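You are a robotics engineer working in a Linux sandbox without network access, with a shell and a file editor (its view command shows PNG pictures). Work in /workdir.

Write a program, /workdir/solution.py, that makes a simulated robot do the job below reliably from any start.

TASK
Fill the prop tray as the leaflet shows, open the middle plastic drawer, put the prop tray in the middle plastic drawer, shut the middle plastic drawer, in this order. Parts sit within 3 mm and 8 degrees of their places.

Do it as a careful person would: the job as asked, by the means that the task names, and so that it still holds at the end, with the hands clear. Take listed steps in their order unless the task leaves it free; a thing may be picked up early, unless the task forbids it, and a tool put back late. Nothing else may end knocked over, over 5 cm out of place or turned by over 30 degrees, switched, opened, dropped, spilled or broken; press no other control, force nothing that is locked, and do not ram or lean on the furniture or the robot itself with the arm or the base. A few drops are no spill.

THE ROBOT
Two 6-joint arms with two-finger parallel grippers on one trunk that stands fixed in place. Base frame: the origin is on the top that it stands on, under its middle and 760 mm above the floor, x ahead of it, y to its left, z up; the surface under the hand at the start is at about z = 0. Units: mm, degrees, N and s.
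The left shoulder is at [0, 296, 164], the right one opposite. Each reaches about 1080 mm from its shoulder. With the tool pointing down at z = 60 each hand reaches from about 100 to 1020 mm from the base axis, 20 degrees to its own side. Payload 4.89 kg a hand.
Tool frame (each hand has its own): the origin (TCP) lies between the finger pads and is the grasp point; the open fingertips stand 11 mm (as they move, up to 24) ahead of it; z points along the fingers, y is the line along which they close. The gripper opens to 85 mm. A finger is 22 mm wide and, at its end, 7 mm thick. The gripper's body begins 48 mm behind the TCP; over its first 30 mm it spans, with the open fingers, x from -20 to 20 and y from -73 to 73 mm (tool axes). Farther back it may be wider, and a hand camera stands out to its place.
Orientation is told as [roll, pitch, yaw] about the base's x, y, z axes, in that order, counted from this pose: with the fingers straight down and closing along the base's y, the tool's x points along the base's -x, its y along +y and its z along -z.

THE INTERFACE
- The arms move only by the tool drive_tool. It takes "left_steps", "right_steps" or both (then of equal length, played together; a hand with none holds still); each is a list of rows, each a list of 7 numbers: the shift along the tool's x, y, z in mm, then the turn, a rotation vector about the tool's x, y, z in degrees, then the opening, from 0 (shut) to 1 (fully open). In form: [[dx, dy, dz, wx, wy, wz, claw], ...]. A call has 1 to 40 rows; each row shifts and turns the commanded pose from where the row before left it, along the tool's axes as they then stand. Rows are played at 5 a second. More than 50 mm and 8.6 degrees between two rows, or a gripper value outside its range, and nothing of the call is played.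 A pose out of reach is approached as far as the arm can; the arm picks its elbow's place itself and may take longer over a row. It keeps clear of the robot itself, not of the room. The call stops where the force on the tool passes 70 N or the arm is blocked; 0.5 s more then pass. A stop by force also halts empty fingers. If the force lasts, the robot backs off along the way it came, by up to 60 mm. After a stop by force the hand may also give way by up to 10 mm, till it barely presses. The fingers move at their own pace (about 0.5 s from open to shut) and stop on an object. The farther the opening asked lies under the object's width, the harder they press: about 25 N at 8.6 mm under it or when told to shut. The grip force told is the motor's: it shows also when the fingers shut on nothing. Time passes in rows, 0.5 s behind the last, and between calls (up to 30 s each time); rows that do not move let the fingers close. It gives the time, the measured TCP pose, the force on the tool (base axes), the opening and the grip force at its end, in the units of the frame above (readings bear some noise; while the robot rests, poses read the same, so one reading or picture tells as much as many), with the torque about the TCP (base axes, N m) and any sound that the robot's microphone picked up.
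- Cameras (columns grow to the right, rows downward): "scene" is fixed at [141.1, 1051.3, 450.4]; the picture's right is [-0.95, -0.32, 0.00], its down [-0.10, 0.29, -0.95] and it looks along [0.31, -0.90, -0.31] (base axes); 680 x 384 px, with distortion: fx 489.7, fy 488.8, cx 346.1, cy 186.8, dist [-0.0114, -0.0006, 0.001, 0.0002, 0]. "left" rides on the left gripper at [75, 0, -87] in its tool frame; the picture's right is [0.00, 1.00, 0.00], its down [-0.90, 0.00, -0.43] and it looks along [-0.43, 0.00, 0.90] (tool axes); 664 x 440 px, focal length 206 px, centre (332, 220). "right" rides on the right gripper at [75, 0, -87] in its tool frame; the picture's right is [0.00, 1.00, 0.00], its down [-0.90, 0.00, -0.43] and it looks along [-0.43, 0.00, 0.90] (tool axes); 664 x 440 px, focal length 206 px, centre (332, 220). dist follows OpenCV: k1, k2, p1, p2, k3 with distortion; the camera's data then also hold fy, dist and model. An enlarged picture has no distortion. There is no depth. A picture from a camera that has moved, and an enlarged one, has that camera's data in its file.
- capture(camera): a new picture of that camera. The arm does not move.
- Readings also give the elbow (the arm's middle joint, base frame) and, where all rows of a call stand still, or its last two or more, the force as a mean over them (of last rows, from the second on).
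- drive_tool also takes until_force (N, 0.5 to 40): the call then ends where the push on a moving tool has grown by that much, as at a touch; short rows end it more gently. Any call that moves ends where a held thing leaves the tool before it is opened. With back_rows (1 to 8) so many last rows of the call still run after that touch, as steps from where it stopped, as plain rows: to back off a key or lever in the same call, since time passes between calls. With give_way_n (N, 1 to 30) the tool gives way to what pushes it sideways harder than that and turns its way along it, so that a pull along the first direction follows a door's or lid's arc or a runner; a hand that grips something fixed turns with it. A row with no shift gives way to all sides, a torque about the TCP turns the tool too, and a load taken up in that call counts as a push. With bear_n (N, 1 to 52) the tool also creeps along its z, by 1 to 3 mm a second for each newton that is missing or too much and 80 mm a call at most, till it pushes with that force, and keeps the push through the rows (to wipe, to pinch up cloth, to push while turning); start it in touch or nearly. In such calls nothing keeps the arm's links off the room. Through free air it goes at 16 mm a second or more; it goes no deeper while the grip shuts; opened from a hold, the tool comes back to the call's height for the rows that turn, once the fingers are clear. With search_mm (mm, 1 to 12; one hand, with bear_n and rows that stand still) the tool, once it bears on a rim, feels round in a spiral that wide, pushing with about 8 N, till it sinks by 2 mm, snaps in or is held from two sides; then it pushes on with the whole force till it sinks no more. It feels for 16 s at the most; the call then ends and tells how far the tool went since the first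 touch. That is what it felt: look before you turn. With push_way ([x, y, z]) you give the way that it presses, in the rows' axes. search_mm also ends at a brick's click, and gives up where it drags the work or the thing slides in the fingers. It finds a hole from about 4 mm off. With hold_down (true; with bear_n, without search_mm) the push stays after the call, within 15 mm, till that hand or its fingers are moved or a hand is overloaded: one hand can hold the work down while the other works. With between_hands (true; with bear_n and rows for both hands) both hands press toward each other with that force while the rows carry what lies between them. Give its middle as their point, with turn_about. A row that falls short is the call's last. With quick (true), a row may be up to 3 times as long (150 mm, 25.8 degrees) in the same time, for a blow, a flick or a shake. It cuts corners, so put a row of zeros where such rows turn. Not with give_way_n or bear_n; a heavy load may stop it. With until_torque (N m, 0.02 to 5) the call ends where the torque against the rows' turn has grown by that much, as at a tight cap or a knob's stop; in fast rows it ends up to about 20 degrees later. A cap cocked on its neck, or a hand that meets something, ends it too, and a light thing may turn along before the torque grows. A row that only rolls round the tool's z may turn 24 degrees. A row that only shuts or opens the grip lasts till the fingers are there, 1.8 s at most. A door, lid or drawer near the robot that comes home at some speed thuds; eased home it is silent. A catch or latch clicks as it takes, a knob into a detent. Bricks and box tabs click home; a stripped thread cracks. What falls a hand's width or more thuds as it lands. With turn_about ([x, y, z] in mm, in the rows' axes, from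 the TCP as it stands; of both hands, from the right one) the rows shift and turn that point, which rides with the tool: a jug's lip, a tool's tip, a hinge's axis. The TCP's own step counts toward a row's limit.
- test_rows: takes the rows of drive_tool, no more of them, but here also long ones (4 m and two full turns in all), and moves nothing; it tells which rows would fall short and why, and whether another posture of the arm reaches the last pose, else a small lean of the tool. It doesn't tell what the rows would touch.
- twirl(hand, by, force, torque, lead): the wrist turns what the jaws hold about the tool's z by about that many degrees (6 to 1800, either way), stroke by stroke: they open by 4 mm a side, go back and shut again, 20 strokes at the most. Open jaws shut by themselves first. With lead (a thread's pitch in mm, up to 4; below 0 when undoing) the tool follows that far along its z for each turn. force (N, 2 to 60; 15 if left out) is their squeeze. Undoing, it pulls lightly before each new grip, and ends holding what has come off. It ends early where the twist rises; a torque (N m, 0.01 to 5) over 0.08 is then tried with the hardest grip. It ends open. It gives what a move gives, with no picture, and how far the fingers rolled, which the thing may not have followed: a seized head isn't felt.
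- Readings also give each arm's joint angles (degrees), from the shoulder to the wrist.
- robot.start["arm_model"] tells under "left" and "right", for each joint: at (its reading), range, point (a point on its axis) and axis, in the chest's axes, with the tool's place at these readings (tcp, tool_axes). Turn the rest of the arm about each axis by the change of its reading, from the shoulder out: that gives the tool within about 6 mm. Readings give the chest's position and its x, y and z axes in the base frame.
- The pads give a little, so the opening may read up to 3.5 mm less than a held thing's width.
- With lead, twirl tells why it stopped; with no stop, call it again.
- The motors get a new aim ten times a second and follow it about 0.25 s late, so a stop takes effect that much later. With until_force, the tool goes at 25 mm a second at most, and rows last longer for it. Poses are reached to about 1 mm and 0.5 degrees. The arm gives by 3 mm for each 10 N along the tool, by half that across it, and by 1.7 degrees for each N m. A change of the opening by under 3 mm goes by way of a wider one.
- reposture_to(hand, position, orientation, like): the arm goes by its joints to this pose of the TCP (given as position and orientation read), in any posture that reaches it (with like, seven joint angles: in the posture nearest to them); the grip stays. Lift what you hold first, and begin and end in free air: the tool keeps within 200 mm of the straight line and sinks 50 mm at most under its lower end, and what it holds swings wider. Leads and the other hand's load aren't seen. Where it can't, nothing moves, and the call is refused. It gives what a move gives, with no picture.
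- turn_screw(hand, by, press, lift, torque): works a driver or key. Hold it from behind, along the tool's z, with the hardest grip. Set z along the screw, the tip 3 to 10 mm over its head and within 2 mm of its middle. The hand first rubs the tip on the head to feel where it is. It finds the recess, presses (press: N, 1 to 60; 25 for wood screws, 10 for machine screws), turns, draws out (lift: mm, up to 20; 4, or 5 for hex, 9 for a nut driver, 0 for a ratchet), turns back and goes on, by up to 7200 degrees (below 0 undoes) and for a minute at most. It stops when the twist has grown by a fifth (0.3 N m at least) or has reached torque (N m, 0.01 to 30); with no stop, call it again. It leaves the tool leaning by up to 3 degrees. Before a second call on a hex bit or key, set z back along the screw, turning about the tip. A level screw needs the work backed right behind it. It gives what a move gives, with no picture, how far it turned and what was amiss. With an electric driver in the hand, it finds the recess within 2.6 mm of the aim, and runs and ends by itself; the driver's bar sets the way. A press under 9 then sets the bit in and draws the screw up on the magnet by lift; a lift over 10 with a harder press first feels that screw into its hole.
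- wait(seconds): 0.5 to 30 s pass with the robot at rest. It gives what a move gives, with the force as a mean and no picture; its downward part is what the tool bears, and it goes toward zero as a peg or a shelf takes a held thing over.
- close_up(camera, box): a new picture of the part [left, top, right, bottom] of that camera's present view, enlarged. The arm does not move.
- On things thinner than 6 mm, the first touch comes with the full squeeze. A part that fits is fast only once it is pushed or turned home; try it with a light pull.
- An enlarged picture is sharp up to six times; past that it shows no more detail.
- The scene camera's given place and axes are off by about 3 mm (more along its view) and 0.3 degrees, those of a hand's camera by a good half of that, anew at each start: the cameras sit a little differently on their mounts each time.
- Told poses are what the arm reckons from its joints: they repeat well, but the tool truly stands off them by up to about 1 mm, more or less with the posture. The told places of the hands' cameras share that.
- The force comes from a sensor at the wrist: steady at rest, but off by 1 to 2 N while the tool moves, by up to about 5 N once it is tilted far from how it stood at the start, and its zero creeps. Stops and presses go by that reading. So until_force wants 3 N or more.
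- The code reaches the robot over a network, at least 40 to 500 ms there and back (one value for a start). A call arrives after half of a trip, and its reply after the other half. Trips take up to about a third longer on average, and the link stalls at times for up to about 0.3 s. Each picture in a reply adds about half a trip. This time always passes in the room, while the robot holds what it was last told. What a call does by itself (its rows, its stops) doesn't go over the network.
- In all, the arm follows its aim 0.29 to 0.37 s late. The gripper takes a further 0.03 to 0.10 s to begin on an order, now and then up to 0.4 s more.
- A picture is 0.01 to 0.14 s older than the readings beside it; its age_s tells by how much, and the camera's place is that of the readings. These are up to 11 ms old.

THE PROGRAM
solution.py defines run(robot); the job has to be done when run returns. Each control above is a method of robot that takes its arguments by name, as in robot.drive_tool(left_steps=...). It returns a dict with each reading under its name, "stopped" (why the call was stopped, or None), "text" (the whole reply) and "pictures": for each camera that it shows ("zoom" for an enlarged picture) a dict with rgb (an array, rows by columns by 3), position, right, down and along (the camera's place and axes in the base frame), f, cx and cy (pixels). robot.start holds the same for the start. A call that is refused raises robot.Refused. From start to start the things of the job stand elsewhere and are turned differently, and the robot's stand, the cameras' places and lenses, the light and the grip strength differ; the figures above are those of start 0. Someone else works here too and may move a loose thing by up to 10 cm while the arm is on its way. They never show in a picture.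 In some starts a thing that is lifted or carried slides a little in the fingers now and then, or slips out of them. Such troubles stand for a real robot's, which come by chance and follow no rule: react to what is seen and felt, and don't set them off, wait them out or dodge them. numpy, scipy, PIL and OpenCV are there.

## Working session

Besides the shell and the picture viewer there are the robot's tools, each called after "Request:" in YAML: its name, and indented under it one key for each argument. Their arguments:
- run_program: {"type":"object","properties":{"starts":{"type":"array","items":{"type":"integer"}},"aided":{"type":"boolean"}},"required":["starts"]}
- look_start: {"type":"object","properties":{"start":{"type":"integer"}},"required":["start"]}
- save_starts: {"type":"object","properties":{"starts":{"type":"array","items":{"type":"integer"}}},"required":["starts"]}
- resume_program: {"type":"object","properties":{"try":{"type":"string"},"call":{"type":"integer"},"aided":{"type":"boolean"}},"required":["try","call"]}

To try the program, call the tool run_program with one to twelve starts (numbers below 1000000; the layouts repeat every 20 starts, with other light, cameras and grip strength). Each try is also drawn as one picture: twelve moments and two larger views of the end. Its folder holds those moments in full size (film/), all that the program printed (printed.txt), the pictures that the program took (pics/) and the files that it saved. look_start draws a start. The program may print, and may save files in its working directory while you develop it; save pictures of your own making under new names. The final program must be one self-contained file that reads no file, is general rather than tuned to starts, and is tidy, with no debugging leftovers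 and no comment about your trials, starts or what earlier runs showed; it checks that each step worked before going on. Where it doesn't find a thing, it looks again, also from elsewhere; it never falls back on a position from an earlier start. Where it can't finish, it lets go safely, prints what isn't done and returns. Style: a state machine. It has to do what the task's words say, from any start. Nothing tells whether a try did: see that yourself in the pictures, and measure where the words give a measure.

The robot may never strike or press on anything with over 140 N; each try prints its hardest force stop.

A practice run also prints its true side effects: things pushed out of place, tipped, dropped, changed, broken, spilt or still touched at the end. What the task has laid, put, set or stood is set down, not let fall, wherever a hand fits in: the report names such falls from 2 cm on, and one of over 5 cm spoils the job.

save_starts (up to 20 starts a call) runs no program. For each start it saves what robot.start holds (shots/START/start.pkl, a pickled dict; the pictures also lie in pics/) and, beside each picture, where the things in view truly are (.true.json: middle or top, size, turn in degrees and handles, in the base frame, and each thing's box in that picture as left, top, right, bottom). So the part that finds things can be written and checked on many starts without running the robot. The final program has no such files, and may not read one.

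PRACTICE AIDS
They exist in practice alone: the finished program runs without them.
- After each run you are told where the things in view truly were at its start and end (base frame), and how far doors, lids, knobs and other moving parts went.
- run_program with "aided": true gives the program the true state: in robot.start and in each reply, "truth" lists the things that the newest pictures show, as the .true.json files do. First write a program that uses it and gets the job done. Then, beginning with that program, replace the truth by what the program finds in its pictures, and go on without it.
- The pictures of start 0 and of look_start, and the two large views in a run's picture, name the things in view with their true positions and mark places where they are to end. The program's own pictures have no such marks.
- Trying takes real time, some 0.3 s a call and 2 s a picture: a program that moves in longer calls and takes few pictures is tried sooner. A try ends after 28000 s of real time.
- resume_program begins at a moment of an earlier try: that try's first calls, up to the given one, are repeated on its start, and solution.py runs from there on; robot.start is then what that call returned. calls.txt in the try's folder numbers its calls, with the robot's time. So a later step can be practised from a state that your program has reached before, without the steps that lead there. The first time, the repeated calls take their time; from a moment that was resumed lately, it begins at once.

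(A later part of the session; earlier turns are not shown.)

```bash
cd /workdir && cat src/50_job.py
```

```text
# ---------------------------------------------------------------- the job

CELL_WIDTH = 54.6                 # between two dividers
TRAVEL = 205.0                    # how far the drawer is pulled out
PULL_POINT = shift(-2, 0, 185.7)  # in the cabinet's frame, with the drawer shut
PUSH_POINT = shift(-5, 0, 179)    # likewise
TRAY_STOWED = shift(120, 0, 122)  # likewise

REST = {"left": flat(380, 430, 0, 400) @ DOWN, "right": flat(400, -380, 0, 400) @ DOWN}
LOOKOUTS = (((340, 240, 0), (560, 215, 0)),  # rounds of x, y to the hand's own side, and twist
            ((420, 130, -45), (620, 300, 40)),
            ((400, 420, 45), (660, 110, -70)))
PATIENCE = 60  # states that may pass without progress, and again after each of three tries to stow the tray


class State(Enum):
    SURVEY = auto()
    INSPECT = auto()
    PICK = auto()
    PLACE = auto()
    ADJUST = auto()
    ROLL_BACK = auto()
    OPEN = auto()
    STOW = auto()
    SHUT = auto()
    RECOVER = auto()
    SEARCH = auto()
    DRAW_OUT = auto()
    SLIDE_CLEAR = auto()
    HAND_OVER = auto()
    UNLOAD = auto()
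    MOVE_TRAY = auto()
    SET_ASIDE = auto()
    WITHDRAW = auto()
    END = auto()


@dataclass
class Grasp:
    hand: str
    kind: Kind
    thing: np.ndarray     # the thing's pose before it is taken
    tool: np.ndarray      # the tool's pose in the thing's frame
    width: float          # the thing's width between the fingers
    gap: float            # their opening on the way in
    direct: bool = False  # whether the thing can go to its place in this grasp

    @property
    def load(self):
        """The thing as balls in the tool's frame."""
        radius = max(self.kind.size[1:]) / 2
        reach = max(self.kind.size[0] / 2 - radius + 5, 0)
        return moved(inverse(self.tool), balls(box(np.linspace(-reach, reach, 5), (0,), (0,)), radius))


def bounds(kind, pose, margin):
    return apply(pose, block(*(np.array(kind.size) + 2 * margin)))


def amiss(miss, distance, angle):
    return length(miss[:2, 3]) > distance or abs(yaw_of(miss)) > angle


def nearest_turn(kind, pose, like):
    """Of the poses in which a thing looks the same, the one that is turned most like another."""
    return pose @ turn(z=round(yaw_of(inverse(pose) @ like) / kind.period) * kind.period)


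def width_across(kind, spin):
    return kind.size[0] if spin % 180 == 90 else kind.width


def tool_on(kind, spin, slide=0.0, pitch=0.0, roll=0.0, higher=0.0):
    """A tool's pose in the frame of the thing that it holds.  Held higher, the bar is taken by a corner."""
    up, back = (0, higher) if kind is BAR else (higher, 0)
    return (shift(kind.grip_x + slide, 0, up) @ turn(z=spin) @ turn(x=roll) @ turn(y=pitch) @ DOWN
            @ shift(z=-back - kind.grip_z - tip_reach(width_across(kind, spin))))


def tool_on_tab(spin):
    """A tool's pose in the frame of the tray that it holds."""
    return shift(23, 0, 30) @ turn(z=spin) @ DOWN @ shift(z=-tip_reach(6))


def tips_on(kind, tool):
    """The tool at the height at which its shut fingertips lie on top of the thing."""
    return at_height(tool, kind.size[2] / 2 + tip_reach(0))


def holds_on(kind):
    """The ways to hold a thing, the plainest first: pitch, roll, spin, slide along it and extra height."""
    if kind in STRIPS:
        end = kind.size[0] / 2 - 11
        slides = (20, -20, end, -end) if kind is TOPPLED[SHORT] else (0, end / 2, -end / 2, end, -end)
        return itertools.product((0,), (0,), (0, 180), slides, (0, 7.5) if kind in DIVIDERS else (0,))
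    pitches = (0, -20, 20, -35, 35, -50, 50)
    if kind in (BAR, TOPPLED[BAR]):
        holds = itertools.product(pitches, range(0, 360, 90), (0, -16, 16, -26, 26), (0, 8))
        return ((pitch, 0, spin, slide, higher) for pitch, spin, slide, higher in holds
                if not (spin % 180 and slide) and (kind is not BAR or not higher or (spin % 180 and abs(pitch) > 30)))
    if kind is TOPPLED[POD]:  # from the side of its lid, so that it can be stood up
        return ((pitch * (1 - spin // 90), 0, spin, 0, higher)
                for pitch, spin, higher in itertools.product((20, 35, 50), (0, 180), (0, 5, 9)))
    rolls, spins = ((0,), range(0, 360, 30)) if kind is POD else ((0, -15, 15, -30, 30), (0, 180))
    return itertools.product(pitches, rolls, spins, (0,), (0, 6))


def backed_off(pose, height=100.0):
    """The pose on the tool's own axis from which it comes in."""
    return pose @ shift(z=min((height - pose[2, 3]) / min(pose[2, 2], -0.3), 0))


def sloped(slope):
    """The tool pointing along x and so far below level, with its camera on top."""
    return turn(y=slope - 90) @ DOWN @ turn(z=180)


def finger_skin(gap):
    """Points on the outside of the fingers and their links, in the tool's frame."""
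    half, tip = gap / 2, tip_reach(gap)
    side = np.vstack([box((-12, 0, 12), (half + 3, half + 9), (tip,)),
                      box((-11, 11), (half + 15,), (tip - 9, tip - 26)),
                      box((-14, 0, 14), (half + 22, half + 34), (tip - 41,)),
                      box((-12, 12), (half + 40,), (tip - 54,))])
    return np.vstack([side, side * (1, -1, 1)])


class Job:
    """The state machine.  Each state is a method that returns the next state, or raises Trouble."""

    def __init__(self, robot):
        self.rig, self.scene = Rig(robot), Scene()
        self.hand = "right"  # the hand at work
        self.place = None    # the place that is being filled
        self.grasp = None    # how its part is held
        self.lost = {}       # place: the spot near which its part was last seen or felt
        self.stray = None    # the form and pose of such a part, once it is found
        self.missed = []     # tool poses at which taking or laying down a part has failed
        self.nudges = dict.fromkeys(LEAFLET, 0)
        self.visits = dict.fromkeys(State, 0)  # since the last progress
        self.failed = None                     # the state that has failed last
        self.stowed = self.shut = False

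    def run(self, state=State.SURVEY):
        steps = {State.SURVEY: self.survey, State.INSPECT: self.inspect, State.PICK: self.pick,
                 State.PLACE: self.put_in_place, State.ADJUST: self.adjust, State.ROLL_BACK: self.roll_back,
                 State.OPEN: self.open_drawer, State.STOW: self.stow, State.SHUT: self.shut_drawer,
                 State.RECOVER: self.recover, State.SEARCH: self.search, State.DRAW_OUT: self.draw_out,
                 State.SLIDE_CLEAR: self.slide_clear, State.HAND_OVER: self.hand_over,
                 State.UNLOAD: self.unload, State.MOVE_TRAY: self.move_tray, State.SET_ASIDE: self.set_aside,
                 State.WITHDRAW: self.withdraw}
        progress = 0
        while state is not State.END:
            if len(self.scene.filled) + self.stowed > progress:
                progress, self.visits = len(self.scene.filled) + self.stowed, dict.fromkeys(State, 0)
            patience = PATIENCE * (1 + min(self.visits[State.STOW], 3))
            if sum(self.visits.values()) > patience + 10 * (self.grasp is not None or state is State.RECOVER):
                state = State.WITHDRAW
            self.visits[state] += 1
            print("   state", state.name)
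            try:
                state = steps[state]()
            except Exception as trouble:  # also a refused call: whatever it is, the hands must get clear
                print(f"{state.name}: {str(trouble).split(';')[0]}")
                self.failed, state = state, State.END if state is State.WITHDRAW else State.RECOVER
        self.report()

    def report(self):
        filled = self.scene.filled
        undone = [f"the {place.kind.name} is not in its place" for place in LEAFLET
                  if place not in filled or amiss(filled[place], 3, 8)]
        if not self.stowed:
            undone.append("the tray is not in the drawer")
        if self.scene.drawer_out and not self.shut:
            undone.append("the drawer is not shut")
        print("Not done: " + "; ".join(undone) if undone else "The job is done.")

    # ---- moving about

    def room(self, hand, gap=None, load=NO_LOAD, without=(), other_at=None):
        rig, other = self.rig, OTHER[hand]
        pose = rig.pose(other) if other_at is None else other_at
        posture = rig.arms[other].posture(pose)
        other_arm = np.vstack([moved(pose, hand_balls(rig.gap(other))), posture[0] if posture else NO_LOAD])
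        solids = [solid for name, solid in self.scene.furniture().items() if name not in without]
        return Room(rig.arms[hand], other_arm, solids, rig.gap(hand) if gap is None else gap, load)

    def free_room(self, hand, gap, **options):
        """The room that a hand has once the other one rests."""
        return self.room(hand, gap, other_at=REST[OTHER[hand]], **options)

    def can_bring(self, hand, goal, gap=FULL_GAP):
        return self.free_room(hand, gap).route(self.rig.pose(hand), goal) is not None

    def handier(self, thing, tool):
        """Of a tool's pose on a thing and its half turn, the one that the hand at work takes more easily."""
        above, now = shift(z=62) @ thing, self.rig.pose(self.hand)
        return min((tool, tool @ turn(z=180)),
                   key=lambda tool: (not self.can_bring(self.hand, above @ tool, 40), askew(above @ tool, now)))

    def travel(self, hand, goal, load=NO_LOAD):
        floor = 340.0 if self.scene.cabinet is None or self.scene.leaflet is None else CLUTTER_TOP
        path = self.room(hand, load=load).route(self.rig.aim[hand], goal, floor)
        if path is None:
            raise Trouble(f"no way for the {hand} hand")
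        self.expect_free(self.rig.follow(hand, path))

    def park(self, hand):
        if apart(self.rig.pose(hand), REST[hand]) > 10:
            self.travel(hand, REST[hand])

    def bring(self, hand, goal, gap=FULL_GAP):
        """Take an empty hand to a pose, with the other one out of its way."""
        self.park(OTHER[hand])
        self.hand = hand
        if self.rig.opening[hand] != gap:
            self.rig.grip(hand, gap)
        self.travel(hand, goal)

    def turn_wrist(self, hand, flipped):
        """Flip the wrist or flip it back, high over the table and with the tool pointing across the arm."""
        side = SIDE[hand]
        ends = {False: flat(520, 100 * side, 0, 420) @ turn(x=-40 * side) @ DOWN,
                True: flat(580, 60 * side, -55 * side, 480) @ sloped(10)}
        if self.rig.arms[hand].flipped != flipped:
            self.bring(hand, ends[not flipped])
            self.rig.reposture(hand, ends[flipped], flipped)
        if self.rig.arms[hand].flipped != flipped:
            raise Trouble("the wrist has not turned over")

    def bring_camera(self, poses):
        """Bring either hand to the first of these poses that there is room for."""
        for pose, hand in itertools.product(poses, (self.hand, OTHER[self.hand])):
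            if self.free_room(hand, FULL_GAP).allows([pose]) and self.can_bring(hand, pose):
                return self.bring(hand, pose)
        raise Trouble("no camera can be brought to look")

    def hover(self, points, twists):
        """Bring a camera over the first point that there is room for, with the TCP at that height."""
        self.bring_camera([shift(*point) @ turn(z=twist) @ shift(MOUNT[0, 3]) @ DOWN
                           for point in points for twist in twists])

    @staticmethod
    def expect_free(stopped):
        if stopped:
            raise Trouble(stopped)

    def expect_held(self):
        if not self.rig.holds(self.hand):
            raise Trouble(f"the {self.grasp.kind.name} has slipped out")

    def feel_to(self, goal, step=5.0, force=5.0):
        """Move in a straight line where nothing should be in the way."""
        self.expect_free(self.rig.move(self.hand, goal, step, until_force=force))

    def come_down(self, pose, heights):
        """Go down to a pose in stages: each makes up for what the arm lagged behind in the one before."""
        for height in heights:
            self.feel_to(shift(z=height) @ pose)

    def touch_down(self, pose, force=4.0):
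        """Lower the fingertips until they press on something.  Returns how far over the pose they meet it."""
        self.rig.move(self.hand, shift(z=2) @ pose, 5, until_force=6)
        self.rig.rest(self.hand, 8, bear_n=force)
        return (self.rig.pose(self.hand) - pose)[2, 3]

    def set_down(self, pose):
        """Lower what is held the last bit, until it rests; ease the grip, let go and draw back."""
        rig, hand = self.rig, self.hand
        if rig.move(hand, shift(z=0.3) @ pose, 1.2, until_force=3):
            rig.move(hand, shift(z=0.8) @ rig.aim[hand])
        print("   set", (rig.pose(hand) - pose)[:3, 3])
        if rig.opening[hand] < rig.gap(hand) - 8:
            rig.grip(hand, rig.gap(hand) - 3.5)
        self.let_go(3.3)

    def let_go(self, wider):
        rig, hand = self.rig, self.hand
        rig.grip(hand, max(rig.gap(hand) + wider, 12))
        self.grasp = None
        self.expect_free(rig.move(hand, rig.aim[hand] @ shift(z=-50), 7))

    def drag(self, start, end):
        """Slide a flat thing along under the shut fingertips, where they cannot get round it."""
        rig, hand = self.rig, self.hand
        self.bring(hand, start @ shift(z=-60), 0)
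        if self.touch_down(start) > 4:
            raise Trouble("something is in the way of the fingertips")
        rig.move(hand, at_height(end, rig.aim[hand][2, 3]), 1 + apart(start, end) / 25, bear_n=5)
        self.expect_free(rig.move(hand, shift(z=6) @ rig.aim[hand], 2))
        self.expect_free(rig.move(hand, rig.aim[hand] @ shift(z=-55)))

    # ---- looking round

    def survey(self):
        """Look over the whole table; where that has not helped, also from elsewhere."""
        scene, rounds, views = self.scene, self.visits[State.SURVEY], []
        for hand in sorted(HANDS, key=lambda hand: abs(self.rig.pose(hand)[1, 3])):
            self.park(hand)
        for hand, (x, y, twist) in itertools.product(HANDS, LOOKOUTS[0] + LOOKOUTS[1 + rounds % 2] * (rounds > 1)):
            self.bring(hand, flat(x, SIDE[hand] * y, SIDE[hand] * twist, 400) @ DOWN)
            views.append(self.rig.look(hand))
        scene.views = views
        if scene.cabinet is None or scene.leaflet is None:
            scene.cabinet, scene.leaflet = find_cabinet(views), find_leaflet(views)
            if scene.cabinet is None or scene.leaflet is None:
                raise Trouble("the cabinet or the leaflet is not to be seen")
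            scene.cabinet = find_cabinet([*views, self.look_down_front()])
        rack, tray = find_rack(views), find_tray(views, scene.tray if scene.filled else None)
        if rack is None or tray is None or scene.cabinet is None:
            raise Trouble("the rack, the tray or the cabinet is not to be seen")
        scene.rack, scene.tray = rack, tray
        wanted = {place.kind for place in LEAFLET if place not in scene.filled}
< truncated lines 314-759 >
...se in route])::-1], 5)
        elif length((rig.pose(hand) - end @ tool)[:2, 3]) < 35:
            scene.tray, self.stowed = end, True
        if rig.holds(hand):
            rig.move(hand, shift(z=-5) @ scene.tray @ tool, 1, until_force=4)
        print("   stowed", (inverse(end @ tool) @ rig.pose(hand))[:3, 3])
        self.let_go(12)
        self.expect_free(stopped)

    def shut_drawer(self):
        """Push the drawer home with shut fingers, so slowly that nothing in it rolls."""
        rig = self.rig
        hand, tool = self.drawer_tool(PUSH_POINT, tip_reach(0), 0, (0, 90, -90, 180))
        self.bring(hand, self.scene.cabinet @ shift(-self.scene.drawer_out) @ tool @ shift(z=-40), 0)
        tries = min(self.visits[State.SHUT], 3)
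        for out, step in ((max(self.scene.drawer_out - 8, 14), 2), (14, 4), (-0.5 - 1.5 * tries, 1)):
            stopped = rig.glide(hand, [self.scene.cabinet @ shift(-out) @ tool], step, until_force=8)
            if stopped:
                break
        self.scene.drawer_out = self.scene.pulled_out(rig.pose(hand) @ inverse(tool))
        print("   pushed", (inverse(self.scene.cabinet) @ rig.pose(hand) @ inverse(tool))[:3, 3])
        self.expect_free(rig.move(hand, rig.pose(hand) @ shift(z=-50)))
        self.scene.drawer_out = self.handle_out()
        if self.scene.drawer_out > 0.3 + tries:
            raise Trouble("the drawer is not shut")
        self.shut = True
        return State.WITHDRAW

    # ---- when things go wrong, and the end

    def recover(self):
        """Get the hand clear, and choose where to take up the job again."""
        rig, hand = self.rig, self.hand
        if self.grasp is not None:
            if rig.holds(hand):
                self.expect_free(rig.move(hand, backed_off(rig.pose(hand), 110), 6))
                return State.SET_ASIDE
            self.lost[self.place], self.grasp = rig.pose(hand)[:3, 3], None
        self.stray = None
        rig.grip(hand, max(rig.gap(hand) + 4, 8))
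        back = rig.pose(hand) @ shift(z=-40 * (rig.pose(hand)[2, 3] < 250))
        rig.glide(hand, [back, at_height(back, max(back[2, 3], 100))], until_force=15)
        self.turn_wrist(hand, False)
        if self.stowed:
            return State.SHUT if self.visits[State.SHUT] or self.visits[State.RECOVER] > 2 else State.INSPECT
        return State.INSPECT if self.lost and self.failed not in (State.SURVEY, State.INSPECT) else State.SURVEY

    def search(self):
        """Look from three sides for a part that has fallen or lies amiss; by the cabinet, look under it."""
        scene, kind, views = self.scene, self.place.kind, []
        spot = shift(*self.lost.pop(self.place)[:2])
        twist = lean_and_twist(self.rig.pose(self.hand))[1]
        for side in (-1, 0, 1):
            if scene.under_cabinet(apply(spot, upright((0, 40)))):
                self.bring_camera([spot @ turn(z=yaw_of(scene.cabinet) + side * skew) @ sloped(slope) @ shift(z=-220)
                                   for slope in (35, 45) for skew in (30, 15, 0)])
            else:
                bearing = spot @ turn(z=40 * self.visits[State.SEARCH] + 120 * side)
                self.hover(apply(bearing, box((70,), (0,), (200, 290, 380))),
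                           twist + np.array([0, 60, -60, 120, -120, 180]))
            views.append(self.rig.look(self.hand, apply(spot, upright((0, 170)))))
        rack = fit_outline(views, RACK_BODY, "wood", scene.rack, reach=12)
        print("   rack", np.round([*(rack.pose - scene.rack)[:2, 3], rack.support, rack.seen], 2))
        if rack.support > 0.5 and rack.seen > 0.3:
            scene.move_rack(rack.pose)
        parts = [*scene.settled_parts(), *((kind, apply(pose, kind.body)) for pose in scene.spares)]
        screens = [*scene.screens(), *(hull for other, hull in parts if other.paint == kind.paint)]
        self.stray = find_stray(views, kind, spot[:3, 3], scene.tray, screens,
                                [apply(scene.tray, TAB_BODY), *(hull for _, hull in parts)])
        for view in scene.views:
            view.open &= ~view.cover([upright((0, 150))], spot)
        scene.views = scene.views[:8] + scene.views[8:][-9:] + views
        if self.stray is None:
            return State.SURVEY
        target = scene.tray @ self.place.pose
        miss = inverse(target) @ nearest_turn(*self.stray, target)
        if (self.stray[0] is not kind or abs(miss[2, 3]) > 3 or miss[2, 2] < 0.99
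                or amiss(miss, *((2, 2) if kind in DIVIDERS else (15, 25)))):
            return State.PICK
        scene.filled[self.place], self.stray = miss, None
        return self.go_on()

    def draw_out(self):
        """Pinch the end of a part under the cabinet and draw it forward.  Flatter fingers get deeper under it."""
        rig, (kind, thing), cabinet = self.rig, self.stray, self.scene.cabinet
        self.lost[self.place] = thing[:3, 3]
        x, y, _ = np.array(kind.size) / 2
        edge, corners = (apply(inverse(cabinet) @ thing, frame((-x, x), (-y, y), 0, count)) for count in (60, 2))
        end = np.sort(corners[:, 0])[1]
        slope, depth, pull = (22.5, min(end + 10, 33), 40) if end > 10 else (43, min(end + 14, 15), 70)
        if end > depth:
            raise Trouble(f"the {kind.name} lies too far under the cabinet")
        sides = edge[edge[:, 0] < depth + 3, 1]
        gap, tips = min(np.ptp(sides) + 7, FULL_GAP), cabinet @ shift(depth, sides.min() + np.ptp(sides) / 2, 10)
        pose, steep = (tips @ sloped(angle) @ shift(z=-tip_reach(gap)) for angle in (slope, 43))
        out = shift(*-pull * cabinet[:3, 0])
        above = shift(z=70) @ out @ pose @ shift(z=-40)
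        hand = max(HANDS, key=lambda hand: self.free_room(hand, gap).clearance(out @ steep))
        print("   draw", hand, slope, round(end, 1), round(gap))
        self.turn_wrist(hand, slope < 40)
        self.bring(hand, above, gap)
        self.come_down(out @ pose, (10, 5))
        rig.move(hand, shift(z=-4) @ out @ pose, 0.3, until_force=4)
        pose = at_height(pose, rig.pose(hand)[2, 3] + slope / 25)
        rig.move(hand, shift(z=2) @ out @ pose)
        self.feel_to(shift(*UP - 8 * cabinet[:3, 0]) @ pose, 2, 10)
        rig.move(hand, pose, 0.6, until_force=8)
        print("   short by", (inverse(cabinet) @ (pose - rig.pose(hand)))[:3, 3])
        if apart(pose, rig.pose(hand)) > max(2, depth - end - 4):
            raise Trouble(f"the fingers do not get round the {kind.name}")
        rig.grip(hand, kind.width - 4)
        rig.move(hand, shift(z=2) @ out @ pose, 2, until_force=15)
        self.lost[self.place] = (thing + rig.pose(hand) - pose)[:3, 3]
        rig.grip(hand, gap)
        self.feel_to(above, force=10)
        self.turn_wrist(hand, False)
        return State.SEARCH

    def slide_clear(self):
        """Slide a flat part to where the fingers can get round it."""
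        (kind, thing), scene = self.stray, self.scene
        self.lost[self.place], self.stray = thing[:3, 3], None
        fittings, (x, y, _) = scene.fittings(), np.array(kind.size) / 2
        edge = balls(frame((-x, x), (-y, y), 0, 13), 0)
        tries = self.visits[State.SLIDE_CLEAR]  # each try presses elsewhere, and every fourth makes room instead
        presses = itertools.product((0, 0.6, -0.6), np.roll((0, 0.4, -0.4, 0.8, -0.8), 1 - tries), (0, 180, 90, 270))
        tools = [tips_on(kind, flat(along * x, across * y, spin) @ DOWN) for across, along, spin in presses]
        distances = (5, 10, 20, 35, 55, 80, 110) if tries % 4 else ()
        for far, bearing in itertools.product(distances, yaw_of(thing) + np.arange(0, 360, 30)):
            way = [thing, *straight(thing, shift(*apply(turn(z=bearing), (far, 0, 0))) @ thing, 5)]
            if (leeway(fittings, edge, way) < min(leeway(fittings, edge, way[:1]), 1) - 1
                    or scene.crowding(apply(way[-1], edge[:, :3]), bounds(kind, thing, 4)) > 2
                    or not any(cost < 190 for cost, _ in self.grasps(kind, way[-1]))):
                continue
            for tool, hand in itertools.product(tools, (self.hand, OTHER[self.hand])):
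                poses = [pose @ tool for pose in way]
                if (leeway(fittings, hand_balls(0), poses) > 1.5 and self.free_room(hand, 0).allows(poses)
                        and self.can_bring(hand, poses[0] @ shift(z=-60), 0)):
                    print("   slide", far, round(bearing), np.round(tool[:2, 3]))
                    self.hand = hand
                    self.drag(poses[0], poses[-1])
                    return State.INSPECT
        return self.make_room(kind, thing)

    def make_room(self, kind, thing):
        """Choose what has to give way to a part that can neither be gripped nor slid."""
        scene = self.scene
        if lies_over(scene.tray, thing[:3, 3], 106, 88):
            place = scene.in_the_way(kind, thing) or scene.in_the_way(kind, thing, DIVIDERS, 45)
            if place is not None:
                toy = scene.in_the_way(place.kind, scene.tray @ place.pose) if place.kind in DIVIDERS else None
                self.place = toy or place
                return State.UNLOAD
        elif lies_over(scene.tray, thing[:3, 3], 135, 117):
            return State.MOVE_TRAY
        raise Trouble(f"the {kind.name} cannot be got at")

    def unload(self):
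        """Take a part out of the tray again that leaves the fingers no room."""
        kind, thing = self.place.kind, self.scene.tray @ self.place.pose @ self.scene.filled[self.place]
        print("   unload", kind.name)
        if kind in DIVIDERS:
            del self.scene.filled[self.place]
            self.stray = kind, thing
            return State.PICK
        pose = self.lift_in_cell(thing @ self.handier(thing, tool_on(kind, 0)))
        del self.scene.filled[self.place]
        self.grasp = Grasp(self.hand, kind, thing, inverse(thing) @ pose, kind.width, kind.width + 6)
        self.rig.grip(self.hand, 0)
        self.expect_free(self.rig.move(self.hand, backed_off(pose, 110), 8))
        self.expect_held()
        return State.SET_ASIDE

    def move_tray(self):
        """Slide the tray a little way off a part that is wedged against it."""
        rig, scene = self.rig, self.scene
        way = shift(*30 * unit(scene.tray[:2, 3] - self.lost[self.place][:2]))
        edge = apply(way @ scene.tray, frame((-106, 106), (-88, 88), 5, 20))
        if scene.crowding(edge, apply(scene.tray, TAB_BODY)) > 2:
            raise Trouble("the tray has no room to give way")
        tool = self.handier(scene.tray, tool_on_tab(90))
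        self.bring(self.hand, shift(z=62) @ scene.tray @ tool)
        self.grip_tray(tool)
        rig.glide(self.hand, [way @ rig.aim[self.hand]], 3, until_force=8)
        self.let_go(12)
        return State.INSPECT

    def meetings(self):
        """Poses in which one hand shows a toppled divider to the other, with the grasp in which that one takes it."""
        grasp, kind, taker = self.grasp, self.place.kind, OTHER[self.hand]
        for x, y, yaw, flip, spin in itertools.product((400, 330, 470), (0, -80, 80), (0, 25, -25), (0, 180), (0, 180)):
            shown = flat(x, y, yaw + 90 - 90 * SIDE[self.hand], 150) @ turn(x=-45)
            pose, thing = shown @ turn(z=flip) @ grasp.tool, shown @ turn(x=90)
            held_at = (inverse(thing) @ pose)[0, 3]
            yield pose, Grasp(taker, kind, thing, tool_on(kind, spin, held_at - np.copysign(48, held_at)), 3, 24)

    def hand_over(self):
        """Pass a divider that is held by its edges to the other hand, which takes it by its faces."""
        rig, giver, load = self.rig, self.hand, self.grasp.load
        for pose, grasp in self.meetings():
            end, room = grasp.thing @ grasp.tool, self.room(grasp.hand, grasp.gap, other_at=pose)
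            if (self.free_room(grasp.hand, grasp.gap).allows([end])
                    and self.room(giver, load=load).allows([pose, pose @ shift(z=-90)])
                    and self.room(giver, load=load).route(rig.aim[giver], pose)
                    and room.route(rig.aim[grasp.hand], end @ shift(z=-80))):
                break
        else:
            raise Trouble("the hands cannot meet")
        self.travel(giver, pose, load)
        rig.grip(grasp.hand, grasp.gap)
        self.travel(grasp.hand, end @ shift(z=-80))
        stopped = rig.move(grasp.hand, end, 5, until_force=5)
        if not stopped:
            rig.grip(grasp.hand, 0)
        if rig.holds(grasp.hand) and rig.gap(grasp.hand) < 6:
            self.hand, self.grasp = grasp.hand, grasp
        idle = OTHER[self.hand]
        rig.grip(idle, 32)
        self.expect_free(rig.move(idle, rig.aim[idle] @ shift(z=-90), 10))
        self.park(idle)
        if self.hand == giver:
            raise Trouble("the other hand did not get the divider")
        return State.SET_ASIDE

    def set_aside(self):
        """Lay a part that is held awkwardly on a free spot, from where it can be taken properly."""
        grasp, kind = self.grasp, self.grasp.kind
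        room = self.free_room(self.hand, grasp.width + 10, load=grasp.load)
        rooms = [self.free_room(hand, kind.width + 20) for hand in HANDS]
        proper = [(other, tool) for other in rooms for tool in (tool_on(kind, 0), tool_on(kind, 180))
                  if self.placings(other, tool)]
        spots = self.scene.free_spots(max(kind.size[0] / 2 + 15, 60), self.rig.pose(self.hand)[:3, 3],
                                      [*self.lost.values(), *(pose[:3, 3] for pose in self.missed)])
        for spot, extra in itertools.product(spots, (0, 45, -45, 90, -90)):
            thing = flat(*spot[:2], yaw_of(grasp.thing) + extra, kind.size[2] / 2)
            pose = thing @ RIGHTING.get(kind, np.eye(4)) @ grasp.tool
            if (room.allows([pose, shift(z=75) @ pose], 25)
                    and any(other.allows([thing @ tool, shift(z=110) @ thing @ tool], 25) for other, tool in proper)
                    and room.route(self.rig.aim[self.hand], shift(z=75) @ pose)):
                self.travel(self.hand, shift(z=75) @ pose, grasp.load)
                self.missed.append(pose)
                self.come_down(pose, (30,))
                self.missed.pop()
                self.set_down(shift(z=-4) @ pose if kind in STRIPS else pose)
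                if kind is self.place.kind and self.is_due():
                    self.stray = kind, thing
                    return State.PICK
                self.lost[self.place] = spot
                return State.INSPECT
        raise Trouble(f"no free spot for the {kind.name}")

    def withdraw(self):
        """Put down what may still be held, and take the hands away."""
        if self.rig.holds(self.hand):
            self.rig.move(self.hand, at_height(self.rig.aim[self.hand], 20), 4, until_force=4)
            self.let_go(8)
        for hand in (self.hand, OTHER[self.hand]):
            self.park(hand)
        return State.END


def run(robot):
    Job(robot).run()
```

```bash
cd /workdir && sed -n 312,762p src/50_job.py
```

```text
        scene.rack, scene.tray = rack, tray
        wanted = {place.kind for place in LEAFLET if place not in scene.filled}
        screens = [*scene.screens(), apply(tray, box((-106, 106), (-88, 88), (0, 45)))]
        scene.stock = {kind: find_toys(views, kind, screens) for kind in wanted if kind not in DIVIDERS}
        if wanted.intersection(DIVIDERS):
            self.hover([rack[:3, 3] + 300 * UP], (0, 45, -45))
            found = find_dividers(self.rig.look(self.hand, apply(rack, box((-75, 75), (-70, 70), (0, 35)))), rack)
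            scene.stock.update({kind: [pose for other, pose in found if other is kind] for kind in DIVIDERS})
        return State.INSPECT

    def look_down_front(self):
        self.hover(apply(self.scene.cabinet, [(HANDLE[:, 0].min(), 0, 375)]),
                   yaw_of(self.scene.cabinet) + np.array([0, 30, -30, 60, -60, 180]))
        return self.rig.look(self.hand)

    def locate_cabinet(self):
        scene = self.scene
        drawer = apply(scene.cabinet, box((-scene.drawer_out, 20), (-122, 122), (184,)))
        fit = fit_outline([self.look_down_front()], CABINET_BODY, "white", scene.cabinet, reach=25,
                          hidden=[drawer] if scene.drawer_out > 15 else [])
        print("   cabinet", np.round([*(inverse(scene.cabinet) @ fit.pose)[:2, 3], yaw_of(inverse(scene.cabinet) @ fit.pose), fit.support], 2))
        if fit.support < 0.45:
            raise Trouble("the cabinet is not made out")
        scene.cabinet = fit.pose

    def over_tray(self, twist):
        """The tool's pose from which its camera sees the whole rim."""
        return shift(*self.scene.tray[:3, 3]) @ turn(z=twist) @ shift(45, 0, 160) @ DOWN

    def tall_toys(self, tray):
        return [apply(tray @ place.pose, 1.1 * place.kind.points)
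                for place in (*self.scene.filled, self.place) if place.kind.size[2] > 35]

    def locate_tray(self, hidden=()):
        """Look at the tray from over it, and follow it if it has been moved."""
        scene = self.scene
        for _ in range(3):
            view = self.rig.look(self.hand, apply(scene.tray, box((-115, 115), (-97, 97), (0, 30))))
            fit = fit_tray([view], scene.tray, [*hidden, *self.tall_toys(scene.tray), apply(scene.cabinet, TOP_HANDLE)])
            print("   tray", np.round([*(inverse(scene.tray) @ fit.pose)[:2, 3], yaw_of(inverse(scene.tray) @ fit.pose), fit.support, fit.seen], 2))
            if fit.support > 0.55:
                scene.tray = fit.pose
                return view
            found = None if self.stowed else find_tray([self.rig.look(self.hand)], scene.tray)
            if found is None:
                break
            scene.tray = found
            self.travel(self.hand, self.over_tray(lean_and_twist(self.rig.pose(self.hand))[1]))
        raise Trouble("the tray is not where it was")

    def go_over_tray(self):
        twist = yaw_of(self.scene.cabinet) if self.stowed else lean_and_twist(self.rig.pose(self.hand))[1]
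        for hand, extra in itertools.product((self.hand, OTHER[self.hand]), (0, 180, 90, -90)):
            if self.can_bring(hand, self.over_tray(twist + extra)):
                return self.bring(hand, self.over_tray(twist + extra))
        raise Trouble("no camera can be brought over the tray")

    def inspect(self):
        """See how the parts lie in the tray."""
        scene = self.scene
        if not scene.filled and not self.lost:
            return self.go_on()
        self.go_over_tray()
        view = self.locate_tray()
        for place in sorted(scene.filled, key=LEAFLET.index, reverse=True):
            target = scene.tray @ place.pose
            if place.kind in DIVIDERS:
                fit = fit_divider([view], place.kind, target, slack=(0.5, 3, 0, 0, 0, 2))
            else:
                fit = fit_part([view], place.kind, target, reach=12,
                               hidden=[apply(scene.tray, TAB_BODY), apply(scene.cabinet, TOP_HANDLE)])
            miss = inverse(target) @ fit.pose
            print("   sits", place.kind.name, np.round([*miss[:2, 3], yaw_of(miss), fit.support], 2))
            if fit.support > 0.45 and (place.kind not in DIVIDERS or length(miss[:2, 3]) < 2):
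                scene.filled[place] = miss
            else:
                del scene.filled[place]
                self.lost[place] = target[:3, 3]
        return self.go_on()

    def next_task(self):
        """The state that is due and its place: what lies amiss in the tray comes first, then the leaflet's order."""
        scene = self.scene
        unfilled = [] if self.stowed else scene.unfilled()
        for place, spot in self.lost.items():
            if place in unfilled and lies_over(scene.tray, spot, 106, 88):
                return State.SEARCH, place
        for place, miss in scene.filled.items():
            allowed = 2.6 if scene.drawer_out or self.nudges[place] > 2 else 1.8
            if amiss(miss, allowed, 2.5 * allowed) and self.nudges[place] < 8 and place.kind not in DIVIDERS:
                in_reach = not self.stowed or place.y == 0  # in the drawer, open fingers fit the middle row alone
                if place.kind in (EGGPLANT, CARROT, LEMON) and abs(miss[1, 3]) > (7 if in_reach else 1.5):
                    return State.ROLL_BACK, place
                if in_reach:
                    return State.ADJUST, place
        for place in unfilled[:1]:
            if place.kind in DIVIDERS and (toy := scene.in_the_way(place.kind, scene.tray @ place.pose)):
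                return State.UNLOAD, toy
            return State.SEARCH if place in self.lost else State.PICK, place
        return State.SHUT if self.stowed else State.STOW if scene.drawer_out > TRAVEL - 10 else State.OPEN, LEAFLET[-1]

    def go_on(self):
        state, self.place = self.next_task()
        return state

    def is_due(self):
        return self.next_task() == (State.PICK, self.place)

    # ---- filling the tray

    def placings(self, room, tool):
        """The poses in the tray's frame in which a part that is held so can be put in its place."""
        poses = [self.place.pose @ turn(z=extra) for extra in range(0, 360, max(self.place.kind.period, 30))]
        ends = [(pose, self.scene.tray @ pose @ tool) for pose in poses if abs((pose @ tool)[0, 0]) > 0.95]
        return [pose for pose, end in ends if room.allows([end, backed_off(end)], 0)]

    def way_to_tray(self, grasp, start):
        """The shortest route over the tray with a part, and its pose in the tray; None if there is none."""
        room = self.free_room(grasp.hand, grasp.width, load=grasp.load)
        for extra in (0, 30, -30):
            ways = [(room.route(start, self.over_tray(lean_and_twist(self.scene.tray @ pose @ grasp.tool)[1] + extra)),
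                     pose) for pose in self.placings(room, grasp.tool)]
            if any(route for route, _ in ways):
                return min((way for way in ways if way[0]), key=lambda way: len(way[0]))
        return None

    def grasps(self, kind, thing):
        """Ways to take a thing, each with its cost."""
        room_for = functools.cache(self.free_room)
        fittings = [solid for solid in self.scene.fittings() if solid.distances(thing[None, :3, 3])[0] > 0]
        taken = apply(thing, 1.1 * kind.body)
        for (pitch, roll, spin, slide, higher), play in itertools.product(holds_on(kind), (20, 10, 6)):
            tool, width = tool_on(kind, spin, slide, pitch, roll, higher), width_across(kind, spin)
            pose, gap = thing @ tool, width + play
            hands = [hand for hand in HANDS if room_for(hand, gap).allows([pose], 5, 0)
                     and room_for(hand, FULL_GAP).allows([backed_off(pose), backed_off(pose, 140)], 5)]
            fingers = np.vstack([hand_balls(gap), hand_balls(width)])
            if not hands or (aside := leeway(fittings, fingers, [pose, pose @ shift(z=-10)])) < 1.5:
                continue
            again = sum(apart(pose, old) < 6 and askew(pose, old) < 12 for old in self.missed)
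            crowding = self.scene.crowding(apply(pose, finger_skin(gap)), taken)
            cost = ((18 + play) * crowding + 150 * again + 20 - play + 15 * max(0, 3 - aside)
                    + abs(pitch) + 2 * abs(roll) + abs(slide) + 5 * higher)
            for hand in hands:
                room = room_for(hand, gap)
                direct = kind is self.place.kind and pitch == roll == slide == 0 and bool(self.placings(room, tool))
                yield (cost + 100 * (not direct) + 2 * max(0, 25 - room.clearance(pose)) + 8 * (hand != self.hand)
                       + abs(length(pose[:2, 3] - room.arm.base[:2]) - 480) / 20,
                       Grasp(hand, kind, thing, tool, width, gap, direct))

    def choose_grasp(self, parts):
        """The best way to take any of these parts (form and pose), or None."""
        options = []
        for rank, (kind, thing) in enumerate(parts):
            spare = any(apart(thing, pose) < 30 for pose in self.scene.spares)
            for cost, grasp in self.grasps(kind, thing):
                if grasp.tool[2, 2] > -0.99 and any(option[0] < 100 for option in options):
                    break
                options.append((cost + 15 * rank + 1000 * spare, grasp))
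        for cost, grasp in sorted(options, key=lambda option: option[0])[:40]:
            pose = grasp.thing @ grasp.tool
            if self.can_bring(grasp.hand, backed_off(pose)) and (
                    not grasp.direct or self.way_to_tray(grasp, backed_off(pose, 110))):
                print("   grasp", grasp.kind.name, grasp.hand, round(cost), grasp.direct, grasp.gap, np.round(grasp.thing[:3, 3]), np.round(grasp.tool[:3, 3]))
                return grasp
        return None

    def sight(self, kind, thing):
        """Where the thing under the hand is now, or None."""
        view, screens = self.rig.look(self.hand, bounds(kind, thing, 20)), self.scene.screens()
        near = [] if self.stray or kind in STRIPS else [
            pose for pose in find_toys([view], kind, screens) if apart(pose, thing) < 60]
        if kind in DIVIDERS:
            fit = fit_divider([view], kind, thing, reach=6)
        else:
            fit = fit_part([view], kind, near[0] if near else thing, hidden=screens[:2])
        print("   sight", np.round([*(inverse(thing) @ fit.pose)[:2, 3], yaw_of(inverse(thing) @ fit.pose), fit.support], 2))
        return nearest_turn(kind, fit.pose, thing) if near or fit.support > 0.65 else None

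    def pick(self):
        rig, scene = self.rig, self.scene
        if self.stray and scene.under_cabinet(apply(self.stray[1], self.stray[0].points)):
            return State.DRAW_OUT
        stock = scene.stock.setdefault(self.place.kind, [])
        grasp = self.choose_grasp([self.stray] if self.stray else [(self.place.kind, pose) for pose in stock])
        if grasp is None:
            if self.stray:
                return State.SLIDE_CLEAR
            haunts = [*stock, scene.cabinet, scene.tray, scene.rack]
            self.lost[self.place] = haunts[self.visits[State.SEARCH] % len(haunts)][:3, 3]
            raise Trouble(f"no {self.place.kind.name} is in sight and in reach")
        hand, kind = grasp.hand, grasp.kind
        stock[:] = [pose for pose in stock if apart(pose, grasp.thing) > 10]
        if kind not in STRIPS:
            scene.spares += stock
        self.bring(hand, backed_off(grasp.thing @ grasp.tool))
        thing = self.sight(kind, grasp.thing)
        if thing is not None and max(apart(thing, grasp.thing), askew(thing, grasp.thing)) > 8:
            self.stray = kind, thing
            return State.PICK
        self.missed.append(grasp.thing @ grasp.tool)
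        self.lost[self.place], self.stray = grasp.thing[:3, 3], None
        if thing is None:
            raise Trouble(f"the {kind.name} is not where it was")
        pose = thing @ grasp.tool
        rig.opening[hand] = grasp.gap
        self.expect_free(rig.move(hand, backed_off(pose, 90), 3))
        if kind.size[2] < 5:
            felt = self.touch_down(pose)
            if felt > 5:
                raise Trouble("something is in the way of the fingertips")
            thing = shift(z=felt + 0.3 + tip_reach(grasp.width) - tip_reach(grasp.gap)) @ thing
            rig.move(hand, thing @ grasp.tool)
        else:
            self.feel_to(pose)
        rig.grip(hand, 0)
        if not max(grasp.width - 6, 1.5) < rig.gap(hand) < grasp.width + (2.2 if min(kind.size) < 20 else 5):
            raise Trouble(f"the fingers did not close on the {kind.name}")
        self.grasp = replace(grasp, thing=thing, tool=inverse(thing) @ rig.pose(hand))
        self.missed.pop()
        del self.lost[self.place]
        self.expect_free(rig.move(hand, shift(z=12) @ pose, 6))
        self.expect_free(rig.move(hand, backed_off(shift(z=12) @ pose, 110)))
        self.expect_held()
        if grasp.direct and self.is_due():
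            return State.PLACE
        return State.HAND_OVER if kind.size[2] < 5 else State.SET_ASIDE

    def tool_in_part(self):
        """Look how the part sits in the fingers now.  Returns the tool's pose in its frame."""
        rig, kind, tool = self.rig, self.grasp.kind, self.grasp.tool
        view = rig.look(self.hand, bounds(kind, rig.pose(self.hand) @ inverse(tool), 12))
        thing = view.tool @ inverse(tool)
        if kind in DIVIDERS:
            fit = max((fit_outline([view], kind.hulls, "redness", thing @ shift(x), (10, 0.3, 0, 0, 0, 0.3), 5,
                                   within=0.6) for x in (0, 9, -9, 18, -18)), key=lambda fit: min(fit.support, 0.85))
        else:
            fit = fit_part([view], kind, thing, (4, 1, 1, 0, 1, 4))
            if fit.support > 0.6 and abs((fit.pose - thing)[2, 3]) > 4.5:
                return inverse(fit.pose) @ view.tool
            fit = fit_part([view], kind, thing, (4, 1, 0, 0, 0, 4))
        print("   held", kind.name, np.round([*(inverse(thing) @ fit.pose)[:3, 3], *rotation_of(inverse(thing) @ fit.pose), fit.support, fit.seen], 2))
        slide = inverse(thing) @ fit.pose if fit.support > 0.5 else np.eye(4)
        along = tool[:3, 0] @ slide[:3, 3]
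        if kind not in DIVIDERS and abs(along) < 2:  # hardly more than the picture is sure of
            along *= 0.4
        return inverse(shift(*along * tool[:3, 0]) @ turn(z=yaw_of(slide))) @ tool

    def put_in_place(self):
        grasp, kind, rig, hand, scene = self.grasp, self.grasp.kind, self.rig, self.hand, self.scene
        way = self.way_to_tray(grasp, rig.aim[hand])
        if way is None:
            raise Trouble(f"no way to the tray with the {kind.name}")
        route, place = way
        self.expect_free(rig.follow(hand, route))
        self.locate_tray([bounds(kind, rig.pose(hand) @ inverse(grasp.tool), 3)])
        self.expect_free(rig.move(hand, shift(z=62) @ scene.tray @ place @ grasp.tool))
        self.expect_held()
        tool = self.tool_in_part()
        if kind in DIVIDERS:
            self.slot_in(scene.tray @ place, tool)
        else:
            pose = scene.tray @ shift(y=self.place.offset) @ place @ shift(-kind.settle) @ tool
            pose = self.clear_of_dividers(pose, rig.gap(hand) + 3.3)
            self.come_down(pose, (26, 9))
            self.set_down(pose)
        scene.filled[self.place] = np.eye(4)
        return State.INSPECT

    def clear_of_dividers(self, pose, gap):
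        """The pose, raised until the sloping backs of fingers that are so far apart keep off the dividers."""
        lowest = self.scene.tray[2, 3] + 24.8 - 1.27 * max(0, (CELL_WIDTH - gap) / 2 - 8.2)
        return shift(z=max(0, lowest + tip_reach(self.place.kind.width) - pose[2, 3])) @ pose

    def slot_in(self, target, tool):
        """Dip one end of a divider into its slot, slide it against the wall, level it and push it home."""
        rig, hand = self.rig, self.hand
        way = np.sign(tool[0, 0])
        corner = shift(way * self.grasp.kind.size[0] / 2, 0, -10)
        dip = way * np.degrees(7 / self.grasp.kind.size[0])

        def pose(back, height, lean, aside=0.0):
            return target @ corner @ shift(-way * back, aside, height) @ turn(y=lean) @ inverse(corner) @ tool

        self.come_down(pose(2, 0, dip), (45, 33))
        for aside in (0, 1.3, -1.3):
            self.feel_to(pose(2, 24, dip, aside), force=10)
            if not rig.move(hand, pose(2, 15, dip, aside), 2, until_force=4):
                break
        else:
            raise Trouble("the divider does not find its slot")
        self.expect_free(rig.move(hand, pose(0.7, 14.7, dip, aside), 1))
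        self.expect_free(rig.move(hand, pose(-0.5, 14.4, dip, aside), 1))
        self.feel_to(pose(-0.8, 8, dip, aside), 1.5, 5)
        rig.move(hand, pose(-0.3, -2, 0, aside), 1.2, until_force=6)
        depth = (rig.pose(hand) - pose(0, 0, 0))[2, 3]
        print("   depth", round(depth, 2), aside)
        if depth > 8:
            raise Trouble("the divider does not go into its slots")
        self.let_go(10)
        if abs(depth) > 1.2:  # it may have slid in the fingers
            top = target @ tips_on(self.place.kind, tool)
            rig.grip(hand, 0)
            depth = self.touch_down(top, 8)
            print("   tamped", round(depth, 2))
            self.expect_free(rig.move(hand, shift(z=50) @ top))
            if depth > 1.5:
                self.lost[self.place] = target[:3, 3]
                raise Trouble("the divider does not go home")

    def lift_in_cell(self, pose):
        """Grip a toy over the dividers and lift it a little.  Returns the pose in which it was gripped."""
        pose = self.clear_of_dividers(pose, CELL_WIDTH)
        self.bring(self.hand, shift(z=62) @ pose, self.place.kind.width + 6)
        self.come_down(pose, (26, 0))
        self.rig.grip(self.hand, self.place.kind.width - 5)
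        self.expect_free(self.rig.move(self.hand, shift(z=4) @ pose, 2))
        return pose

    def adjust(self):
        """Take hold of a toy that lies off its place, and shift it there."""
        self.nudges[self.place] += 1
        target, miss = self.scene.tray @ self.place.pose, self.scene.filled[self.place]
        tool = self.handier(target, tool_on(self.place.kind, 0))
        print("   adjust", self.place.kind.name, np.round([*miss[:2, 3], yaw_of(miss)], 1))
        if self.place.kind is BAR:
            self.drag(target @ miss @ tips_on(BAR, tool), target @ tips_on(BAR, tool))
        else:
            start = self.lift_in_cell(target @ miss @ tool)
            end = at_height(target @ shift(y=self.place.offset) @ tool, start[2, 3])
            self.come_down(end, (4,))
            self.set_down(end)
        return State.INSPECT

    def roll_back(self):
        """With the fingertips on its top, roll a round toy back to its place."""
        kind, target = self.place.kind, self.scene.tray @ self.place.pose
        self.nudges[self.place] += 1
        start = self.handier(target, self.scene.filled[self.place] @ tips_on(kind, tool_on(kind, 90)))
        self.drag(target @ start, target @ shift(y=-2 * start[1, 3]) @ start)
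        return State.INSPECT

    # ---- the drawer

    def drawer_tool(self, point, reach, gap, twists):
        """A hand that can go with this point of the drawer all the way, and its pose with the drawer shut."""
        options = []
        for hand in HANDS:
            room = self.free_room(hand, gap, without=("handle", "drawer"))
            for slope, skew, twist in itertools.product((20, 30, 40, 50), range(-40, 41, 10), twists):
                tool = point @ turn(y=slope) @ turn(z=skew) @ turn(y=-90) @ DOWN @ turn(z=twist) @ shift(z=-reach)
                least = min(room.clearance(self.scene.cabinet @ shift(-out) @ tool @ shift(z=-back))
                            for out, back in ((5, 0), (0, 40), (70, 0), (140, 0), (TRAVEL, 0), (TRAVEL, 40)))
                if least > 4:
                    options.append((2 * slope + abs(skew) - min(least, 20), hand, tool))
        if not options:
            raise Trouble("the drawer is out of reach")
        return min(options, key=lambda option: option[0])[1:]

    def open_drawer(self):
        rig = self.rig
        self.locate_cabinet()
        hand, tool = self.drawer_tool(PULL_POINT, 17, 38, (90, -90))
        start = self.scene.cabinet @ shift(-self.scene.drawer_out) @ tool
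        self.bring(hand, start @ shift(z=-40), 38)
        self.feel_to(start)
        rig.grip(hand, 0)
        stopped = "the fingers did not close on the drawer's handle alone"
        if 3 < rig.gap(hand) < 15:
            stopped = rig.glide(hand, [self.scene.cabinet @ shift(-TRAVEL, 0, -0.5) @ tool], 5, until_force=15)
            self.scene.drawer_out = self.scene.pulled_out(rig.pose(hand) @ inverse(tool))
        rig.grip(hand, 38)
        self.expect_free(rig.move(hand, rig.aim[hand] @ shift(z=-40)) or stopped)
        return State.STOW

    def locate_drawer(self):
        """Look into the open drawer.  Returns where it stands."""
        drawer = self.scene.cabinet @ shift(-self.scene.drawer_out)
        self.hover(apply(drawer, [(35, 0, 330)]), yaw_of(drawer) + np.array([0, 30, -30]))
        fit = fit_outline([self.rig.look(self.hand)], (DRAWER_RIM, HANDLE), "pale", drawer, reach=20,
                          hidden=[apply(self.scene.cabinet, box((-25, 330), (-135, 135), (0, 287)))])
        print("   drawer", np.round([*(inverse(drawer) @ fit.pose)[:2, 3], yaw_of(inverse(drawer) @ fit.pose), fit.support], 2))
        seen = fit.support > 0.5
        self.scene.drawer_out = self.scene.pulled_out(fit.pose) if seen else self.handle_out()
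        if self.scene.drawer_out < TRAVEL - 10 or not seen:
            raise Trouble("the drawer is not open")
        return fit.pose

    def handle_out(self):
        """How far the middle handle stands out from the others, seen from straight over them."""
        self.locate_cabinet()
        cabinet, expected = self.scene.cabinet, self.scene.drawer_out
        view = self.rig.look(self.hand, apply(cabinet, box((-expected - 50, 20), (-60, 60), (176,))))
        outs = np.arange(-10, expected + 40, 0.25)
        lines = apply(cabinet, box(HANDLE[:, 0].min() - outs, (-4, 0, 4), (176,))).reshape(len(outs), 3, 3)
        plastic = np.median(view.sample(view.paint("pale"), view.project(lines)), axis=1) > 0.5
        print("   handle out", outs[plastic.argmin()])
        return max(0.0, outs[plastic.argmin()])

    def stow(self):
        """Carry the tray into the drawer, if possible with the toys that roll at the front, within reach."""
        rig, scene, drawer = self.rig, self.scene, self.locate_drawer()
        body = balls(box(np.linspace(-92, 92, 7), np.linspace(-74, 74, 6), (15, 40)), 15)
        for spin, hand in itertools.product((90, -90), (self.hand, OTHER[self.hand])):
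            tool = tool_on_tab(spin)
            end = drawer @ TRAY_STOWED @ turn(z=-spin)
            above = shift(*-28 * drawer[:2, 0], 85) @ end
            lookout = self.over_tray(lean_and_twist(scene.tray @ tool)[1])
            room = self.free_room(hand, 6, load=moved(inverse(tool), body))
            route = room.route(shift(z=20) @ scene.tray @ tool, above @ tool)
            if (route and self.can_bring(hand, lookout)
                    and self.free_room(hand, 22, without=("drawer",)).allows([scene.tray @ tool, end @ tool], 3)):
                break
        else:
            raise Trouble("no hand can take the tray to the drawer")
        self.bring(hand, lookout)
        planned = scene.tray
        self.locate_tray()
        if apart(planned, scene.tray) > 4 or askew(planned, scene.tray) > 2:
            return State.INSPECT
        self.grip_tray(tool)
        self.carry_tray([shift(z=20) @ rig.aim[hand], *route], end)
        return State.INSPECT

    def grip_tray(self, tool):
        rig, hand, pose = self.rig, self.hand, self.scene.tray @ tool
        rig.opening[hand] = 20
        self.expect_free(rig.move(hand, shift(z=40) @ pose, 12))
        self.come_down(pose, (15, 0))
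        rig.grip(hand, 0)
        if not 3 < rig.gap(hand) < 10:
            raise Trouble("the fingers did not close on the tray's tab")

    def carry_tray(self, route, end):
        """Take the tray along a route and set it down at the end pose, or back where it stood if it meets something."""
        rig, scene, hand = self.rig, self.scene, self.hand
        tool = inverse(scene.tray) @ rig.pose(hand)
        stopped = rig.glide(hand, route, 5)
        if not stopped:
            carried = rig.pose(hand) @ inverse(tool)
            fit = fit_tray([rig.look(hand)], carried, self.tall_toys(carried), (0.5, 3, 8, 3, 0, 0.5))
            print("   carried", np.round([*(inverse(carried) @ fit.pose)[:3, 3], *rotation_of(inverse(carried) @ fit.pose), fit.support, fit.seen], 2))
            if fit.support > 0.7:
                tool = inverse(fit.pose) @ rig.pose(hand)
            route.append(shift(z=72) @ end @ tool)
            stopped = rig.glide(hand, [route[-1], shift(z=18) @ end @ tool], 5, until_force=5)
        if stopped and rig.holds(hand):
            rig.glide(hand, route[np.argmin([apart(pose, rig.pose(hand)) for pose in route])::-1], 5)
        elif length((rig.pose(hand) - end @ tool)[:2, 3]) < 35:
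            scene.tray, self.stowed = end, True
        if rig.holds(hand):
```

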